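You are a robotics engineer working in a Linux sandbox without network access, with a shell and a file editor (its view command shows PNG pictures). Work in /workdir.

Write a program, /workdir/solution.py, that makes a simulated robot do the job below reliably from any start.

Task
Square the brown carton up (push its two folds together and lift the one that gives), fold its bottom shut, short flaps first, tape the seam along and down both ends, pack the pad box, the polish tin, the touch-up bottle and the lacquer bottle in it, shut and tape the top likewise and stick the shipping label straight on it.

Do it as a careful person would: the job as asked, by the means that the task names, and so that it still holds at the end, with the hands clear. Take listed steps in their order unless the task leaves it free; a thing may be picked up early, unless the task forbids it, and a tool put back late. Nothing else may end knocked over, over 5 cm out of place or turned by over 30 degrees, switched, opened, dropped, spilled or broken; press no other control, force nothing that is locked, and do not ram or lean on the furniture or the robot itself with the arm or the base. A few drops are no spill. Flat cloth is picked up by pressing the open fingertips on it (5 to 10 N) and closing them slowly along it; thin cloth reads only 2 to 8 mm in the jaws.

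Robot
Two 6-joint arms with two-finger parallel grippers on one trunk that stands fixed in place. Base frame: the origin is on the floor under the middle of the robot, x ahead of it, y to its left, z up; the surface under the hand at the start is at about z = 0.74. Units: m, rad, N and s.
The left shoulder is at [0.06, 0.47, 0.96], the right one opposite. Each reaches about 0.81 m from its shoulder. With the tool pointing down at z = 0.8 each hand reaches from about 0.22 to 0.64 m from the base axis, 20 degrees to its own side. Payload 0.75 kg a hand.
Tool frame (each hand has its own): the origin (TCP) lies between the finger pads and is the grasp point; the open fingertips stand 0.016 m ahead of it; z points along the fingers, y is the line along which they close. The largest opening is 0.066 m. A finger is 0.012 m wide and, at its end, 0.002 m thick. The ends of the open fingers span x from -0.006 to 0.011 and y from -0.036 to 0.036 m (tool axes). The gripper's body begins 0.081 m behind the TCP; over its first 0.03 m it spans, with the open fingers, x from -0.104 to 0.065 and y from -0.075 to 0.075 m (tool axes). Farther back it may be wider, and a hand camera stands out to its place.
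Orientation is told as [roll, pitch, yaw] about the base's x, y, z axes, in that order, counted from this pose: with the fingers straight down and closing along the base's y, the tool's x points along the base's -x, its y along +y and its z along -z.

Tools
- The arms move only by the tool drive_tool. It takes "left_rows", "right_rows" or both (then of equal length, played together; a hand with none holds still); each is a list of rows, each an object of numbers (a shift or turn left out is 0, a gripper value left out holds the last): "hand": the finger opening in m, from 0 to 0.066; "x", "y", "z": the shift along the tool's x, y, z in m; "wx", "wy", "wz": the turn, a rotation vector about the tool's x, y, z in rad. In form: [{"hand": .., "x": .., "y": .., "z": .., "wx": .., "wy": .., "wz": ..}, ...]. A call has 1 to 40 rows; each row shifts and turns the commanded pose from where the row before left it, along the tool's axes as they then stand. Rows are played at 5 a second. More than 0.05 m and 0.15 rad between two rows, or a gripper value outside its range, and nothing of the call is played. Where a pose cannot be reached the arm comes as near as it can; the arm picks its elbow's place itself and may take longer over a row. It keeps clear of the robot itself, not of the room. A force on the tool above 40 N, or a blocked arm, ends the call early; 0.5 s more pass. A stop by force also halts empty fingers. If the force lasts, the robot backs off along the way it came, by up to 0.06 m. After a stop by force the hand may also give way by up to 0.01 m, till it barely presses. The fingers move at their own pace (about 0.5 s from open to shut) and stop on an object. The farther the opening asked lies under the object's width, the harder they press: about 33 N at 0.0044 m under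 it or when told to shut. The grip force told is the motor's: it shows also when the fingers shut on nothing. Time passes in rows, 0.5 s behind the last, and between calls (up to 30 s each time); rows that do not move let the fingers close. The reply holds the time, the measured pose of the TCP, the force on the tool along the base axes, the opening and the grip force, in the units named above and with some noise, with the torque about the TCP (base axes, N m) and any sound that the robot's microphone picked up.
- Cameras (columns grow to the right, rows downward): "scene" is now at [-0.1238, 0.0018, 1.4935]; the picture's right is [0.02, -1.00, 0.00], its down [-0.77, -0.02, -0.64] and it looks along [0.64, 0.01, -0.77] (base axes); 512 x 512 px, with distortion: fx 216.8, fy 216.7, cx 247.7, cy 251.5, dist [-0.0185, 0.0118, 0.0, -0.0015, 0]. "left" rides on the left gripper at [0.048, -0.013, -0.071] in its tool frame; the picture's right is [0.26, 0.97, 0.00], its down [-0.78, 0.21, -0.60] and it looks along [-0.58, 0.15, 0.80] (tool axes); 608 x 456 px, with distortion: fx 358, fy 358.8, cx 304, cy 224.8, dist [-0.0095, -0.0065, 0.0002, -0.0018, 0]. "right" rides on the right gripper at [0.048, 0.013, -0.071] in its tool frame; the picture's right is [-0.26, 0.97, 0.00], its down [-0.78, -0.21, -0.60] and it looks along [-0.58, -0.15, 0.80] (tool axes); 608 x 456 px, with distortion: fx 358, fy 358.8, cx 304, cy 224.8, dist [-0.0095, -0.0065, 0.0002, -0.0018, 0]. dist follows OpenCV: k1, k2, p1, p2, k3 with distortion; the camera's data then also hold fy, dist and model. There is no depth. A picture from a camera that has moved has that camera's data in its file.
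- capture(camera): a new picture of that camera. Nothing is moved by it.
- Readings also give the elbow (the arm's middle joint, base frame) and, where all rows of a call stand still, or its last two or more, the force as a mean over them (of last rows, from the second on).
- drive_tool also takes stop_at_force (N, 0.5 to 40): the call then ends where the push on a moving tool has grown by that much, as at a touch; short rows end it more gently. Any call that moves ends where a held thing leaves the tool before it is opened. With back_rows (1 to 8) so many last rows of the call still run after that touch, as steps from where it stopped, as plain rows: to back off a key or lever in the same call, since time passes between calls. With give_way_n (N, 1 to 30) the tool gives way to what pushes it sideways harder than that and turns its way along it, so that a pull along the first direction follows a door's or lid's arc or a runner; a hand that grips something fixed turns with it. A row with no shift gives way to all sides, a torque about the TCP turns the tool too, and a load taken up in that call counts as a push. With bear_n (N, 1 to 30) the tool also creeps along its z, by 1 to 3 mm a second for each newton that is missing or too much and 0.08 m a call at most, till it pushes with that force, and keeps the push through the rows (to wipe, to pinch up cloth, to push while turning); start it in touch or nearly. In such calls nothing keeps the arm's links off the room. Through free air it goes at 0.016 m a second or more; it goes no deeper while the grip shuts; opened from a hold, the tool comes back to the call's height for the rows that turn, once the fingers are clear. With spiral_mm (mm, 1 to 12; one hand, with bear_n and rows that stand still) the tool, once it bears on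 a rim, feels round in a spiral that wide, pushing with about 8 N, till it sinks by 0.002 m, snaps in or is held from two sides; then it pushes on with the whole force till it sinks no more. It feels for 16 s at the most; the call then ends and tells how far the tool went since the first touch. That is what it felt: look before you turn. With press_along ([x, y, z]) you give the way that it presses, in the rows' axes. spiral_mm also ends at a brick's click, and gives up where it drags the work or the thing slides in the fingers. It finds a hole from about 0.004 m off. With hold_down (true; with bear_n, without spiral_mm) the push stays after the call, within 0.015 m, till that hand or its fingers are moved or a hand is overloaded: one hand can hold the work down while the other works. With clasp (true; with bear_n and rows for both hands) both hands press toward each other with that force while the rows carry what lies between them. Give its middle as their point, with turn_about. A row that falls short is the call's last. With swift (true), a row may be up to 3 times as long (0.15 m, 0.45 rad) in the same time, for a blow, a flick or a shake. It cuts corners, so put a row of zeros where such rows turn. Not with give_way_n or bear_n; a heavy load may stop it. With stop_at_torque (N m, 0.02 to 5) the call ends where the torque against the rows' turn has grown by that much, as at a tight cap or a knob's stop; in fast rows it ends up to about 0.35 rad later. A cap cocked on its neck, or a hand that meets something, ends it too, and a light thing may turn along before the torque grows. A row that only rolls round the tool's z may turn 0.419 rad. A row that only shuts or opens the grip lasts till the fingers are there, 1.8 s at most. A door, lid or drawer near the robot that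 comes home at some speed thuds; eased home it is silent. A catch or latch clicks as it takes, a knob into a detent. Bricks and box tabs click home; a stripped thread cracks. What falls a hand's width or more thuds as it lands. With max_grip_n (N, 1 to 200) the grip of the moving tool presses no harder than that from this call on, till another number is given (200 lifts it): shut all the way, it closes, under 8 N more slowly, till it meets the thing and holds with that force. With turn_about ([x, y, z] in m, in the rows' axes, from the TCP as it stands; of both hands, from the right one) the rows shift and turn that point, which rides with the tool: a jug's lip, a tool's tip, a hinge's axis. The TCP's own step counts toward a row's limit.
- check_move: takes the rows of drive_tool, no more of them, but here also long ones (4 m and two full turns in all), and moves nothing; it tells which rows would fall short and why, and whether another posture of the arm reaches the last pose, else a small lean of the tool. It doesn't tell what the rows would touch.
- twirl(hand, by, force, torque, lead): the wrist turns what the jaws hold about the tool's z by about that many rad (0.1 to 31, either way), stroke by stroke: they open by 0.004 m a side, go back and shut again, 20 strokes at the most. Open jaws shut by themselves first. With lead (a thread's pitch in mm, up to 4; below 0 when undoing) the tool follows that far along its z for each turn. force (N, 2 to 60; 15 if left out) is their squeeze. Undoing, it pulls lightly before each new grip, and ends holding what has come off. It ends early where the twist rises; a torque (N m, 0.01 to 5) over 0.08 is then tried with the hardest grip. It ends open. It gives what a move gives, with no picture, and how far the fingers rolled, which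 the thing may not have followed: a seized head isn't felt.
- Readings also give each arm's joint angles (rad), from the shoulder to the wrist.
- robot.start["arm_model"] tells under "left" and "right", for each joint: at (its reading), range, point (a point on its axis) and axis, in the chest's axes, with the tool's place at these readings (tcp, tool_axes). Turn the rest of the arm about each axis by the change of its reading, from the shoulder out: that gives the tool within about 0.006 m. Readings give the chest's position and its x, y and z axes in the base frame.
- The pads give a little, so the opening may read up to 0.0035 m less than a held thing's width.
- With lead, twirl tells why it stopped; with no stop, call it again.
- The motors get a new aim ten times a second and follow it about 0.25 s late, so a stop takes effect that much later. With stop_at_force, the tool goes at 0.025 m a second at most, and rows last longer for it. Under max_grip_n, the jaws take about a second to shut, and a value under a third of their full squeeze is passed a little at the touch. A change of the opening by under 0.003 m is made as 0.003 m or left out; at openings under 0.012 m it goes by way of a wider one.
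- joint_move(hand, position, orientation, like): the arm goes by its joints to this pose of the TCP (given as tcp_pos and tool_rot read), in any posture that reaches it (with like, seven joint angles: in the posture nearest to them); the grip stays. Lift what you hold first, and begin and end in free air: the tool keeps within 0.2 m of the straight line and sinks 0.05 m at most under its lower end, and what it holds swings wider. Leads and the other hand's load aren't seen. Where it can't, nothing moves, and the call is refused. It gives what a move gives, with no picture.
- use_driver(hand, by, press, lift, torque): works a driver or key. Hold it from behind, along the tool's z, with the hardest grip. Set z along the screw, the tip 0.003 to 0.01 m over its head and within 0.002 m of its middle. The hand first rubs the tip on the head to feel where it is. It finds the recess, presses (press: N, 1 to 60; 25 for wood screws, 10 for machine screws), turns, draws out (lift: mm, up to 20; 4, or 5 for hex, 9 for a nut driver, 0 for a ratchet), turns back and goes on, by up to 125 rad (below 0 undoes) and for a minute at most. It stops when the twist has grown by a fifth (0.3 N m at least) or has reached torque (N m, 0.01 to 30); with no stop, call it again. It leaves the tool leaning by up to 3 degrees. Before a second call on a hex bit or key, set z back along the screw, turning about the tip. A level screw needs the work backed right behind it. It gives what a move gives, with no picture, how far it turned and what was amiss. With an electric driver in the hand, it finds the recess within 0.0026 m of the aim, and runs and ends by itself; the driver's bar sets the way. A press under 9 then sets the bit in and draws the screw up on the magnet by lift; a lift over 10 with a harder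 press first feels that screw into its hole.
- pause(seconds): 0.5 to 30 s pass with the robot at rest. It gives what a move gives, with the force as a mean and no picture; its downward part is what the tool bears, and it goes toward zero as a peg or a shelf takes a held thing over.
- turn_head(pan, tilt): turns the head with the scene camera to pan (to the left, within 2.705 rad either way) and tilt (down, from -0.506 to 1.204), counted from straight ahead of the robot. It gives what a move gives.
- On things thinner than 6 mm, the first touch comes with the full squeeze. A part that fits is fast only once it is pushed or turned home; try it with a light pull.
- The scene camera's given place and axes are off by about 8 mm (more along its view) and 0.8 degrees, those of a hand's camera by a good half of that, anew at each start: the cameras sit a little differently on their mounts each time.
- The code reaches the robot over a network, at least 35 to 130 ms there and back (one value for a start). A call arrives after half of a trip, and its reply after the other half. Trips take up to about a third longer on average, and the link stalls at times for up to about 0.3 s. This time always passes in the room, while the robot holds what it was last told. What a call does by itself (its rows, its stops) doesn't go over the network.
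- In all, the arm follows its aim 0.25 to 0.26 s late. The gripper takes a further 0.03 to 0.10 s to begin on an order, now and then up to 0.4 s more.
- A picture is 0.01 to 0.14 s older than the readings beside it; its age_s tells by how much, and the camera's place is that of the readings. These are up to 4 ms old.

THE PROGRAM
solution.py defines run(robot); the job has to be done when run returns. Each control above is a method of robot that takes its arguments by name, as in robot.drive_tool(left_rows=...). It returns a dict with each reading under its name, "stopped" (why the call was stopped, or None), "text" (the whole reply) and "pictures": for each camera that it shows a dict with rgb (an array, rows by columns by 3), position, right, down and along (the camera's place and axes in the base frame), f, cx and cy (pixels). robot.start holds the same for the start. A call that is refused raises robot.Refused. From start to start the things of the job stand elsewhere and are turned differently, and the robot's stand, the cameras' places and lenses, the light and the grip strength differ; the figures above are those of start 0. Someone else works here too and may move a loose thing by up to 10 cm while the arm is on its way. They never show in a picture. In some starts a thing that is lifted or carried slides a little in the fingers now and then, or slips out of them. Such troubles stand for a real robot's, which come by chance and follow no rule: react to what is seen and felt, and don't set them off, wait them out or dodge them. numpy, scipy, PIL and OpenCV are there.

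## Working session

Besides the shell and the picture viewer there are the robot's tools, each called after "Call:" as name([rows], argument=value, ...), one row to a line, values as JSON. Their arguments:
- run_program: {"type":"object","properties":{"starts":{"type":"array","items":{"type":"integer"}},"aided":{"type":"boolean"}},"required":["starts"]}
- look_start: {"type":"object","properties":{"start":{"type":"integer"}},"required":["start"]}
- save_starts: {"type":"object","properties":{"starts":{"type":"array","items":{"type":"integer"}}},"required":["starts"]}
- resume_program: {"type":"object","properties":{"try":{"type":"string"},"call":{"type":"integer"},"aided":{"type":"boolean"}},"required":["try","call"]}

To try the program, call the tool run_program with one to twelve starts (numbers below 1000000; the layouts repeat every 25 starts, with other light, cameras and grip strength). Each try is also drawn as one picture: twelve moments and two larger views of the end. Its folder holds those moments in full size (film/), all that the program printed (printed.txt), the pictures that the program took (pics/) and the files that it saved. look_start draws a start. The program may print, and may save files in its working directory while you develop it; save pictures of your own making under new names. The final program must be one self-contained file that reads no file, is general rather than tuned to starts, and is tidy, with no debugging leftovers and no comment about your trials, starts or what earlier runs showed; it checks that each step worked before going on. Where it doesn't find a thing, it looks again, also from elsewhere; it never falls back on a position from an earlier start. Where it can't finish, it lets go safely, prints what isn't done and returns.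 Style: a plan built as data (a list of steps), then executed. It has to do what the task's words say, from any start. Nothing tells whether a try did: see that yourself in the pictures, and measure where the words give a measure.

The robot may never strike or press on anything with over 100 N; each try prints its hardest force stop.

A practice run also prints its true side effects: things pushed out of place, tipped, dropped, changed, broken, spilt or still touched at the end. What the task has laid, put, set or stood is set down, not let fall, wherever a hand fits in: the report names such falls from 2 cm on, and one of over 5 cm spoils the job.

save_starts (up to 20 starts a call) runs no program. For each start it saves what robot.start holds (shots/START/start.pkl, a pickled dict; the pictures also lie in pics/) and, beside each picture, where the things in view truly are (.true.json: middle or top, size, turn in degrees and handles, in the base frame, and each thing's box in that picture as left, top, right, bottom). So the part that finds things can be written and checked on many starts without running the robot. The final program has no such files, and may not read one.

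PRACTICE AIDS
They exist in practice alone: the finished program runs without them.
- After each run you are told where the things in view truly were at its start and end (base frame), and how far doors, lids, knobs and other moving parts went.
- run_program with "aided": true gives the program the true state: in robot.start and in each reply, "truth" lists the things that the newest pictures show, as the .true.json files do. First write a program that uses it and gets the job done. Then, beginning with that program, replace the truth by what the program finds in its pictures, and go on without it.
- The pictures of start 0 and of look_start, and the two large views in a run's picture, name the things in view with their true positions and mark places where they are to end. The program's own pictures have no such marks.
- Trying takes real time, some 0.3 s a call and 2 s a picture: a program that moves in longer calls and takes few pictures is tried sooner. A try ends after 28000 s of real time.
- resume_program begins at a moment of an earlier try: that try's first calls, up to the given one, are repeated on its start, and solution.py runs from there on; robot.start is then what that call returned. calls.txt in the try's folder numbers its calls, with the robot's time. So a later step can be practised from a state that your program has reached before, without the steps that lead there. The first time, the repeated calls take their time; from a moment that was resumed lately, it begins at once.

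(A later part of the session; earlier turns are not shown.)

```bash
cd /workdir && cat src/a_base.py src/b_drive.py
```

```text
"""Makes up a flat carton, tapes it, packs it and labels it, with two arms and three cameras.

Lengths are in metres and forces in newtons. Joint angles are in radians, all other angles in degrees.
"""
import itertools
import math
from collections import namedtuple
from functools import partial

import cv2
import numpy as np
from scipy.optimize import least_squares
from scipy.spatial.transform import Rotation

SIDES = ('left', 'right')
OTHER = {'left': 'right', 'right': 'left'}
INWARD = {'left': -1.0, 'right': 1.0}       # the way along y from each arm to the robot's middle
TABLE, DECK = 0.74, 0.83                    # the heights of the table and of the robot's deck
WIDE = 0.066                                # the fingers' largest opening
ZERO = np.zeros(3)
UP = np.array([0.0, 0.0, 1.0])


class Failure(Exception):
    """A step did not do what it was meant to."""


def require(condition, complaint):
    if not condition:
        raise Failure(complaint)


# ---------------------------------------------------------------- geometry

def vec(*values):
    return np.array(values, float)


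def norm(v):
    return float(np.linalg.norm(v))


def unit(v):
    return np.asarray(v, float) / norm(v)


def sin(degrees):
    return math.sin(math.radians(degrees))


def cos(degrees):
    return math.cos(math.radians(degrees))


def heading(azimuth):
    return vec(cos(azimuth), sin(azimuth), 0)


def azimuth_of(v):
    return math.degrees(math.atan2(v[1], v[0]))


def wrap(degrees, period=360):
    return (degrees + period / 2) % period - period / 2


def rot_y(radians):
    c, s = math.cos(radians), math.sin(radians)
    return np.array([[c, 0, s], [0, 1, 0], [-s, 0, c]])


def rot_z(radians):
    c, s = math.cos(radians), math.sin(radians)
    return np.array([[c, -s, 0], [s, c, 0], [0, 0, 1]])


def yawed(degrees):
    return rot_z(math.radians(degrees))


def turn(rotation_vector):
    return cv2.Rodrigues(np.asarray(rotation_vector, float))[0]


def turn_about(axis, degrees):
    return turn(unit(axis) * math.radians(degrees))


def turn_between(first, second):
    """The rotation vector from one set of axes to another, in the first."""
    return Rotation.from_matrix(first.T @ second).as_rotvec()


def axes_from(z, x):
    z = unit(z)
    x = unit(x - z * np.dot(x, z))
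    return np.c_[x, np.cross(z, x), z]


def leaning(toward, lean):
    """Tool axes with the fingers down and pointing `lean` degrees toward a level direction.

    The bulky side of the hand (its -x) faces that direction too.
    """
    return axes_from(toward * sin(lean) - UP * cos(lean), -toward * cos(lean) - UP * sin(lean))


class Frame(namedtuple('Frame', 'p R')):
    """A place and three axes."""

    def at(self, *local):
        return self.p + self.R @ vec(*local)

    def place(self, points):
        return self.p + np.asarray(points, float) @ self.R.T

    def local(self, points):
        return (np.asarray(points, float) - self.p) @ self.R

    def __mul__(self, other):
        return Frame(self.place(other.p), self.R @ other.R)

    def moved(self, shift, angle=0.0):
        """Shifted along the base's axes and turned about the vertical."""
        return Frame(self.p + shift, yawed(angle) @ self.R)

    @property
    def is_upright(self):
        return self.R[2, 2] > 0.9

    @property
    def inverse(self):
        return Frame(self.local(ZERO), self.R.T)

    @property
    def yaw(self):
        return azimuth_of(self.R[:, 0])


def level(x, y, z, yaw):
    return Frame(vec(x, y, z), yawed(yaw))


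Block = namedtuple('Block', 'frame half')


def block(frame, xs, ys, zs):
    """The block that spans these ranges along a frame's axes."""
    span = np.array([xs, ys, zs], float)
    return Block(Frame(frame.place(span.mean(1)), frame.R), np.abs(span[:, 1] - span[:, 0]) / 2)


# ---------------------------------------------------------------- the arms' build

BASE = Frame(ZERO, np.eye(3))
HAND_DOWN = np.diag([-1.0, 1.0, -1.0])
SHOULDER = {'left': vec(0.06, 0.47, 0.96), 'right': vec(0.06, -0.47, 0.96)}
UPPER_ARM, ELBOW_OFFSET, FOREARM, HAND = math.hypot(0.3, 0.06), math.atan2(0.06, 0.3), 0.3, 0.1997
JOINT_LOW = vec(-3.054, -1.815, 0.3, -3.054, -1.8326, -3.054)     # the elbow is kept a little bent
JOINT_HIGH = vec(3.054, 1.2217, 3.1067, 3.054, 2.199, 3.054)
TIP = 0.016                                                     # the fingertips, ahead of the TCP
TIP_BACK, TIP_MIDDLE, TIP_FRONT = -0.005, 0.001, 0.008          # and their span along the tool's x

# How far a joint stays behind its aim: by friction, under the arm's weight, and under a torque.
FRICTION = vec(0.0022, 0.003, 0.006, 0.0035, 0.004, 0.0025)
FRICTION_BY_LOAD = vec(0, 0.0017, 0, 0, 0, 0)
SAG = vec(0, 0.0031, 0.0026, 0.011, 0, 0)
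STIFFNESS = vec(70, 420, 360, 60, 70, 12)

Posture = namedtuple('Posture', 'tool elbow wrist pivots axes')


def leeway(q):
    """How far the joints are from their ends; below zero where they cannot be set so."""
    return -1.0 if q is None else float(min((q - JOINT_LOW).min(), (JOINT_HIGH - q).min()))


class Linkage:
    """An arm's links. Joint angles are those that the motors read.

    Six of its nine errors are what the true angles exceed them by; the other three shift the whole arm.
    """

    def __init__(self, side, errors=np.zeros(9)):
        self.side, self.errors = side, errors

    @property
    def shoulder(self):
        return SHOULDER[self.side] + self.errors[6:]

    def posture(self, q):
        sign, shoulder, q = INWARD[self.side], self.shoulder, q + self.errors[:6]
        base = rot_z(sign * q[0])
        elbow = shoulder + base @ rot_y(q[1] + ELBOW_OFFSET)[:, 2] * UPPER_ARM
        forearm = base @ rot_y(q[1] + q[2]) @ rot_z(sign * q[3])
        wrist = elbow + forearm[:, 2] * FOREARM
        R = forearm @ rot_y(q[4]) @ rot_z(sign * q[5])
        axes = np.array([sign * UP, base[:, 1], base[:, 1], sign * forearm[:, 2], forearm[:, 1], sign * R[:, 2]])
        pivots = np.array([shoulder, shoulder, elbow, wrist, wrist, wrist])
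        return Posture(Frame(wrist + R[:, 2] * HAND, R), elbow, wrist, pivots, axes)

    def choices(self, tool):
        """The joint angles that put the tool there: with the wrist bent either way, or none if it is too far."""
        sign, reach = INWARD[self.side], tool.p - tool.R[:, 2] * HAND - self.shoulder
        bend = (reach @ reach - UPPER_ARM ** 2 - FOREARM ** 2) / (2 * UPPER_ARM * FOREARM)
        if abs(bend) > 1:
            return []
        bend = math.acos(bend)
        swing = math.atan2(reach[1], reach[0])
        slope = math.atan2(math.hypot(*reach[:2]), reach[2])
        slope -= math.atan2(FOREARM * math.sin(bend), UPPER_ARM + FOREARM * math.cos(bend))
        M = (rot_z(swing) @ rot_y(slope + bend)).T @ tool.R
        arm = sign * swing, slope - ELBOW_OFFSET, bend + ELBOW_OFFSET
        return [vec(*arm, sign * math.atan2(way * M[1, 2], way * M[0, 2]), way * math.acos(np.clip(M[2, 2], -1, 1)),
                    sign * math.atan2(way * M[2, 1], -way * M[2, 0])) - self.errors[:6] for way in (1, -1)]

    def most_leeway(self, tool):
        return max(map(leeway, self.choices(tool)), default=-1)

    def joints_near(self, tool, q):
        return min(self.choices(tool), key=lambda choice: np.abs(choice - q).max(), default=None)

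    def trace(self, tools, q):
        """The joint angles for a run of tool poses, going on from q; None where the arm cannot follow."""
        track = []
        for tool in tools:
            before, q = q, self.joints_near(tool, q)
            if leeway(q) <= 0 or np.abs(q - before).max() > 1.2:
                return None
            track.append(q)
        return track

    def best_track(self, tools):
        """The joint angles that suit a run of tool poses best, and their least leeway."""
        def merit(option):
            track, least = option
            return min(least, 0.25) - 0.02 * abs(track[0][3])

        tracks = filter(None, (self.trace(tools, q) for q in self.choices(tools[0])))
        return max(((track, min(map(leeway, track))) for track in tracks), key=merit, default=(None, -1.0))


AS_DRAWN = {side: Linkage(side) for side in SIDES}      # what the robot's own readings and aims go by


def joint_torques(arm_posture, point, force):
    return (np.cross(point - arm_posture.pivots, force) * arm_posture.axes).sum(1)


def weight_torques(arm_posture):
    tool, elbow, wrist, pivots, _ = arm_posture
    links = ((0.8, pivots[0] + (elbow - pivots[0]) * 0.68), (0.32, elbow + (wrist - elbow) * 0.35),
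             (0.41, elbow + (wrist - elbow) * 0.8), (0.12, tool.at(0, 0, -0.155)), (0.6, tool.at(-0.015, 0, -0.095)))
    return sum(joint_torques(arm_posture, middle, -9.81 * mass * UP) * (np.arange(6) <= last)
               for last, (mass, middle) in enumerate(links, 1))


def hand_balls(opening):
    """Balls (x, y, z, radius, in tool axes) that fill out the fingers, the gripper and its cameras."""
    finger = ((0.001, 0.002, 0.008, 0.008), (0.003, 0.005, -0.01, 0.012),
              (0.003, 0.01, -0.035, 0.018), (-0.002, 0.014, -0.065, 0.026))
    balls = [(x, way * (opening / 2 + y), z, radius) for way in (-1, 1) for x, y, z, radius in finger]
    balls += [(0, y, -0.099, 0.026) for y in (-0.056, -0.019, 0.019, 0.056)]
    balls += [(0.046, 0, -0.08, 0.026), (-0.08, 0, -0.106, 0.033), (-0.045, 0, -0.135, 0.03),
              (0, 0, -0.135, 0.04), (0, 0, -0.17, 0.038), (0, 0, -0.2, 0.042)]
    return np.array(balls)


def arm_balls(arm_posture, on_hand):
    """The balls of a whole arm in the base frame; `on_hand` are those that ride with the tool."""
    tool, elbow, wrist, pivots, _ = arm_posture
    shares = np.linspace(0.16, 1, 6)[:, None]
    links = np.r_[wrist + (elbow - wrist) * shares, elbow + (pivots[0] - elbow) * shares[:3]]
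    return np.r_[np.c_[tool.place(on_hand[:, :3]), on_hand[:, 3]], np.c_[links, np.full(len(links), 0.045)]]


def gaps_to_blocks(balls, blocks):
    """For each block, how far the nearest ball is from it."""
    middles, axes, halves = (np.array(part) for part in zip(*((b.frame.p, b.frame.R, b.half) for b in blocks)))
    over = np.abs((balls[None, :, :3] - middles[:, None]) @ axes) - halves[:, None]
    return (np.linalg.norm(np.maximum(over, 0), axis=2) + np.minimum(over.max(2), 0) - balls[:, 3]).min(1)


def gap_between(first, second):
    apart = np.linalg.norm(first[:, None, :3] - second[None, :, :3], axis=2)
    return (apart - first[:, None, 3] - second[None, :, 3]).min()


# ---------------------------------------------------------------- moving the arms

# Where the tool is to be, how its fingers stand (None: as they are) and what it is to push with.
Way = namedtuple('Way', 'p R opening force', defaults=(None, ZERO))

# What a hand holds: the balls that fill it out, its mass and middle, the point that it works with, and how far from
# the shoulder the wrist may go with it. On a straighter arm the elbow's friction would read as an overload.
Load = namedtuple('Load', 'balls mass middle point reach', defaults=(0.0, ZERO, ZERO, 0.598))
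EMPTY = Load(np.zeros((0, 4)))

FIXTURES = [block(BASE, (0, 2), (-2, 2), (TABLE - 0.1, TABLE)),         # the table
            block(BASE, (-0.4, 0.19), (-0.62, 0.62), (0.79, DECK)),     # the robot's deck
            block(BASE, (-0.1, 0.16), (0.37, 0.57), (DECK, 0.92)),      # the arms' feet
            block(BASE, (-0.1, 0.16), (-0.57, -0.37), (DECK, 0.92)),
            block(BASE, (-0.3, -0.06), (-0.08, 0.08), (DECK, 1.6))]     # the head's post
CLEARANCE = 0.025
STRAIGHT = 0.15                 # rows cannot steer a wrist that is bent by less


def fingertips_at(point, R, corner=TIP_MIDDLE, opening=None, force=ZERO):
    return Way(point - R @ vec(corner, 0, TIP), R, opening, force)


def raised(way, height):
    return way._replace(p=way.p + UP * height)


def rows_between(first, second, step):
    """How many rows the move from one way to another takes."""
    return max(norm(second.p - first.p) / step, norm(turn_between(first.R, second.R)) / min(0.12, 8 * step))


def ways_through(side, pose, keys):
    return [pose(side, *key) for a, b in zip(keys, keys[1:]) for key in np.linspace(a, b, 13)]


class Arm(Linkage):
    """One arm: where it is meant to be, and the aim that gets its soft, misread joints there."""

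    def __init__(self, side, reply):
        super().__init__(side)
        self.load = EMPTY
        self.opening = WIDE
        self.restart(reply)

    def restart(self, reply):
        """Takes the arm as it stands; its aim is no longer known exactly."""
        self.aim = self.read_tool(reply)
        self.q = self.read_joints(reply)
        self.slack = np.zeros(6)        # which way each joint last moved
        self.trim = np.zeros(6)
        self.force = ZERO
        self.rows = math.inf            # how many have been played since the aim was last known

    def read_tool(self, reply):
        R = Rotation.from_euler('xyz', reply[self.side + '_tool_rot']).as_matrix() @ HAND_DOWN
        return Frame(vec(*reply[self.side + '_tcp_pos']), R)

    def read_joints(self, reply):
        rough = np.delete(vec(*reply[self.side + '_joint angles']), 2)
        fine = AS_DRAWN[self.side].joints_near(self.read_tool(reply), rough)
        return fine if fine is not None and np.abs(fine - rough).max() < 0.05 else rough

    @property
    def way(self):
        return Way(*self.posture(self.q).tool)

    def balls(self, q=None, opening=None):
        on_hand = np.r_[hand_balls(self.opening if opening is None else opening), self.load.balls]
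        return arm_balls(self.posture(self.q if q is None else q), on_hand)

    def eased(self, way):
        """The way, tilted a little about the point that it works with where the wrist would be out of reach."""
        point, wrist = way.p + way.R @ self.load.point, way.p - way.R[:, 2] * HAND
        axis = np.cross(wrist - point, unit(self.shoulder - wrist))
        tilt = turn(unit(axis) * np.clip((norm(self.shoulder - wrist) - self.load.reach) / norm(axis), 0, 0.15))
        return way._replace(p=point + tilt @ (way.p - point), R=tilt @ way.R)

    def advance(self, q, force):
        """Goes on to the next joint angles and returns the aim for them."""
        now = self.posture(q)
        weight = weight_torques(now)
        friction = FRICTION + FRICTION_BY_LOAD * np.abs(weight)
        self.slack = np.clip(self.slack + 2 * (q - self.q) / friction, -1, 1)
        self.q, self.force = q, force
        torque = joint_torques(now, now.tool.place(self.load.point), force)
        torque += joint_torques(now, now.tool.place(self.load.middle), 9.81 * self.load.mass * UP)
        lead = self.slack * friction - SAG * weight + torque / STIFFNESS + self.trim
        self.aim = AS_DRAWN[self.side].posture(q + lead).tool
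        return self.aim


class Body:
    """Both arms, moved in true coordinates and round the things on the table."""

    def __init__(self, robot):
        self.robot = robot
        self.reply = robot.start
        self.arms = {side: Arm(side, self.reply) for side in SIDES}
        self.things = {}                # name: the blocks that it takes up
        self.sounds = []
        self.at_rest = True
        self.random = np.random.default_rng(0)

    # readings

    def tool(self, side):
        arm = self.arms[side]
        return arm.posture(arm.read_joints(self.reply)).tool

    def miss(self, side):
        """From where the tool is meant to be to where it is."""
        return self.tool(side).p - self.arms[side].way.p

    def opening(self, side):
        return self.reply[side + '_opening']

    def order(self, control, **arguments):
        """Calls one of the robot's controls; a call that is refused, stopped or falls short is a failure."""
        try:
            reply = getattr(self.robot, control)(**arguments)
        except self.robot.Refused as refusal:
            trouble = str(refusal)
        else:
            self.reply, self.at_rest = reply, control == 'pause'
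            for line in reply['text'].splitlines():
                if line.startswith('heard:'):
                    self.sounds += [sound.strip() for sound in line[6:].split(',')]
            trouble = reply['stopped'] or ('out of reach' in reply['text'] and 'a hand fell short')
        if trouble:
            for arm in self.arms.values():
                arm.restart(self.reply)
            raise Failure(trouble)

    # moves that are given row by row

    def play(self, tracks, **options):
        """Plays, for each side, a list of (joint angles, opening, force)."""
        length = max(len(track) for track in tracks.values())
        rows = {side: [] for side in tracks}
        for i in range(length):
            steps = {}
            for side, track in tracks.items():
                arm, (q, opening, force) = self.arms[side], track[min(i, len(track) - 1)]
                before = arm.aim
                after = arm.advance(q, force)
                steps[side] = before.R, after.p - before.p, turn_between(before.R, after.R), opening
            parts = 1 + int(max(max(norm(shift) / 0.048, norm(spin) / 0.145) for _, shift, spin, _ in steps.values()))
            for side, (R, shift, spin, opening) in steps.items():
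                for part in range(parts):
                    values = np.r_[shift @ R @ turn(spin * part / parts), spin] / parts
                    rows[side].append(dict(zip(('x', 'y', 'z', 'wx', 'wy', 'wz'), values.tolist())))
                    if opening is not None:
                        rows[side][-1]['hand'] = self.arms[side].opening = float(opening)
        for side in rows:
            self.arms[side].rows += len(rows[side])
        for first in range(0, len(rows[side]), 40):
            self.order('drive_tool', **{s + '_rows': r[first:first + 40] for s, r in rows.items()}, **options)

    def follow(self, ways, **options):
        """Plays, for each side, a list of ways, one a row."""
        tracks = {}
        for side, track in ways.items():
            joints = self.arms[side].trace(track, self.arms[side].q)
            require(joints, f'the {side} hand cannot reach')
            tracks[side] = [(q, way.opening, way.force) for q, way in zip(joints, track)]
        self.play(tracks, **options)

    def sweep(self, sides, pose, keys, step=0.008):
        """Moves through `pose(side, *key)` as its numbers run evenly from key to key."""
        keys = [vec(*key) for key in keys]
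        between, joints = [], {side: [self.arms[side].q] for side in sides}
        for first, last in zip(keys, keys[1:]):
            count = 1
            for side in sides:
                ways = [self.arms[side].eased(pose(side, *key)) for key in np.linspace(first, last, 13)]
                joints[side] = self.arms[side].trace(ways, joints[side][-1])
                require(joints[side], f'the {side} hand cannot reach')
                count = max(count, sum(rows_between(a, b, step) for a, b in zip(ways, ways[1:])),
                            norm(ways[-1].force - ways[0].force) / 2.5,
                            12 * np.abs(np.diff(joints[side], axis=0)).max() / 0.2)
            between += list(np.linspace(first, last, math.ceil(count - 0.01) + 1)[1:])
        self.follow({side: [self.arms[side].eased(pose(side, *key)) for key in between] for side in sides})

    def glide(self, goals, step=0.02, **options):
        """Moves each side's tool in a straight line to its way."""
        starts = {side: self.arms[side].way._replace(force=self.arms[side].force) for side in goals}
        count = max(max(rows_between(starts[s], goals[s], step), norm(goals[s].force - starts[s].force) / 4, 1)
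                    for s in goals)
        shares = np.linspace(0, 1, math.ceil(count - 0.01) + 1)[1:]
        self.follow({side: [Way(a.p + (b.p - a.p) * k, a.R @ turn(turn_between(a.R, b.R) * k), b.opening,
                                a.force + (b.force - a.force) * k) for k in shares]
                     for side, a, b in ((s, starts[s], goals[s]) for s in goals)}, **options)

    def shift(self, side, by, step=0.02):
        way = self.arms[side].way
        self.glide({side: way._replace(p=way.p + by)}, step)

    def grip(self, side, opening, **options):
        arm = self.arms[side]
        self.play({side: [(arm.q, opening, arm.force)] * 4}, **options)

    def wait(self, seconds):
        self.order('pause', seconds=seconds)

    def settle(self, *sides):
        """Works off what the joints still lack; for hands in free air."""
        for _ in range(3):
            tracks = {}
            for side in sides:
                arm = self.arms[side]
                lack = arm.q - arm.read_joints(self.reply)
                if norm(self.miss(side)) > 0.0012 or np.abs(lack).max() > 0.012:
                    slack = np.where(np.abs(lack) > 0.002, np.sign(lack), arm.slack)
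                    arm.trim = np.clip(arm.trim + lack * (slack * arm.slack > 0), -0.02, 0.02)
                    arm.slack = slack
                    tracks[side] = [(arm.q, None, arm.force)] * 2
            if not tracks:
                return
            self.play(tracks)

    # moves through free air

    def blocks(self, ignore=()):
        return FIXTURES + [b for name, blocks in self.things.items() if name not in ignore for b in blocks]

    def room(self, side, q, opening=None, ignore=()):
        """The gaps from an arm, set so, to all blocks and to the other arm."""
        balls = self.arms[side].balls(q, opening)
        return np.r_[gaps_to_blocks(balls, self.blocks(ignore)), gap_between(balls, self.arms[OTHER[side]].balls())]

    def route(self, side, goal, opening):
        """Joint angles to pass through on a short, free way to `goal`, with the elbow kept bent."""
        arm, start = self.arms[side], self.arms[side].q
        ends = [(self.room(side, q, opening), arm.posture(q).tool.p) for q in (start, goal)]
        lowest = np.r_[JOINT_LOW[:2], min(start[2], goal[2], 1.0), JOINT_LOW[3:]]

        def is_free(a, b):
            for q in np.linspace(a, b, 3 + int(np.abs(b - a).max() / 0.04))[1:-1]:
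                place = arm.posture(q).tool.p
                needed = np.minimum(*(gaps + 0.15 * norm(place - end) for gaps, end in ends)) - 0.004
                if (self.room(side, q, opening) < np.minimum(needed, CLEARANCE)).any():
                    return False
            return True

        def nearby(q, spread):
            tool = arm.posture(q).tool
            moved = tool.p + UP * self.random.uniform(0, 0.2) - tool.R[:, 2] * self.random.uniform(0, 0.06)
            found = arm.joints_near(Frame(moved + self.random.normal(0, spread, 3), tool.R), q)
            usable = leeway(found) > 0.03 and np.abs(found - q).max() < 1.5
            return np.clip(found if usable else q + self.random.normal(0, 4 * spread, 6), lowest, JOINT_HIGH)

        def detours():
            for spread in np.linspace(0.005, 0.15, 600):
                path = [start, nearby(start, spread), nearby((start + goal) / 2, spread), nearby(goal, spread), goal]
                if all(is_free(a, b) for a, b in zip(path, path[1:])):
                    for i in (2, 1, 1):
                        if i + 1 < len(path) and is_free(path[i - 1], path[i + 1]):
                            del path[i]
                    yield path

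        def length(path):
            places = [arm.posture(q).tool.p for a, b in zip(path, path[1:]) for q in np.linspace(a, b, 5)]
            return sum(map(norm, np.diff(places, axis=0)))

        paths = [[start, goal]] if is_free(start, goal) else list(itertools.islice(detours(), 3))
        require(paths, f'no free way for the {side} arm')
        return min(paths, key=length)[1:]

    def jump(self, side, q):
        """Goes a short way by the joints. The aim is given in absolute terms, so rows count from a known pose again."""
        arm = self.arms[side]
        arm.trim = np.zeros(6)
        aim = arm.advance(q, ZERO)
        orientation = Rotation.from_matrix(aim.R @ HAND_DOWN).as_euler('xyz')
        self.order('joint_move', hand=side, position=aim.p.tolist(), orientation=orientation.tolist(),
                   like=np.insert(q, 2, 0).tolist())
        arm.rows = 0

    def anchor(self, *free_sides):
        """Gives an arm its aim anew where that is lost, or where it is free and its rows' errors may have added up."""
        for side, arm in self.arms.items():
            if arm.rows == math.inf or (arm.rows > 250 and side in free_sides):
                self.jump(side, np.clip(arm.q, JOINT_LOW + 0.03, JOINT_HIGH - 0.03))

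    def track_to(self, side, ways, step):
        arm, way = self.arms[side], ways[0]
        ahead, _ = arm.best_track(ways)
        require(ahead, f'the {side} hand cannot reach')
        path = [arm.q] + self.route(side, ahead[0], max(arm.opening, way.opening or 0))
        track = []
        for a, b in zip(path, path[1:]):
            tools = [arm.posture(q).tool for q in np.linspace(a, b, 11)]
            count = max(10 * max(rows_between(u, v, step) for u, v in zip(tools, tools[1:])),
                        np.abs(b - a).max() / 0.15)
            track += [(q, way.opening, ZERO) for q in np.linspace(a, b, 2 + int(count))[1:]]
        return track

    def straight_rows(self, side, track):
        """For each row of a track, whether the wrist is straight at its start or its end."""
        bends = np.abs([self.arms[side].q[4]] + [q[4] for q, _, _ in track])
        return np.minimum(bends[1:], bends[:-1]) < STRAIGHT

    def go_together(self, tracks):
        """Whether both arms can play their tracks at the same time."""
        gaps = [gap_between(*(self.arms[s].balls(t[min(i, len(t) - 1)][0], WIDE) for s, t in tracks.items()))
                for i in range(max(map(len, tracks.values())))]
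        return (min(gaps) >= min(CLEARANCE, gaps[0] - 0.004, gaps[-1] - 0.004)
                and not any(self.straight_rows(side, track).any() for side, track in tracks.items()))

    def travel(self, goals, step=0.035):
        """Takes each side's tool through free air to the first of its ways, in a posture that suits them all."""
        self.anchor(*goals)
        for side in goals:
            self.arms[side].trim = np.zeros(6)
        if len(goals) == 2:
            tracks = {side: self.track_to(side, ways, step) for side, ways in goals.items()}
            if self.go_together(tracks):
                self.play(tracks)
                return
        for side, ways in goals.items():
            track = self.track_to(side, ways, step)
            for straight, group in itertools.groupby(zip(self.straight_rows(side, track), track), lambda pair: pair[0]):
                rows = [row for _, row in group]
                for q, _, _ in reversed(rows[::-5]) if straight else ():
                    self.jump(side, q)
                self.play({side: rows[-1:] if straight else rows})

    def approach(self, sides, pose, *runs):
        """Travels to where these runs of keys begin."""
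        keys = [key for run in runs for key in run]
        self.travel({side: list(map(self.arms[side].eased, ways_through(side, pose, keys))) for side in sides})

    def rest(self, *sides):
        """Takes hands up and to their own side, out of the other's and the head's way."""
        self.travel({side: [Way(vec(0.3, -0.42 * INWARD[side], 1.06), HAND_DOWN)] for side in sides})
```

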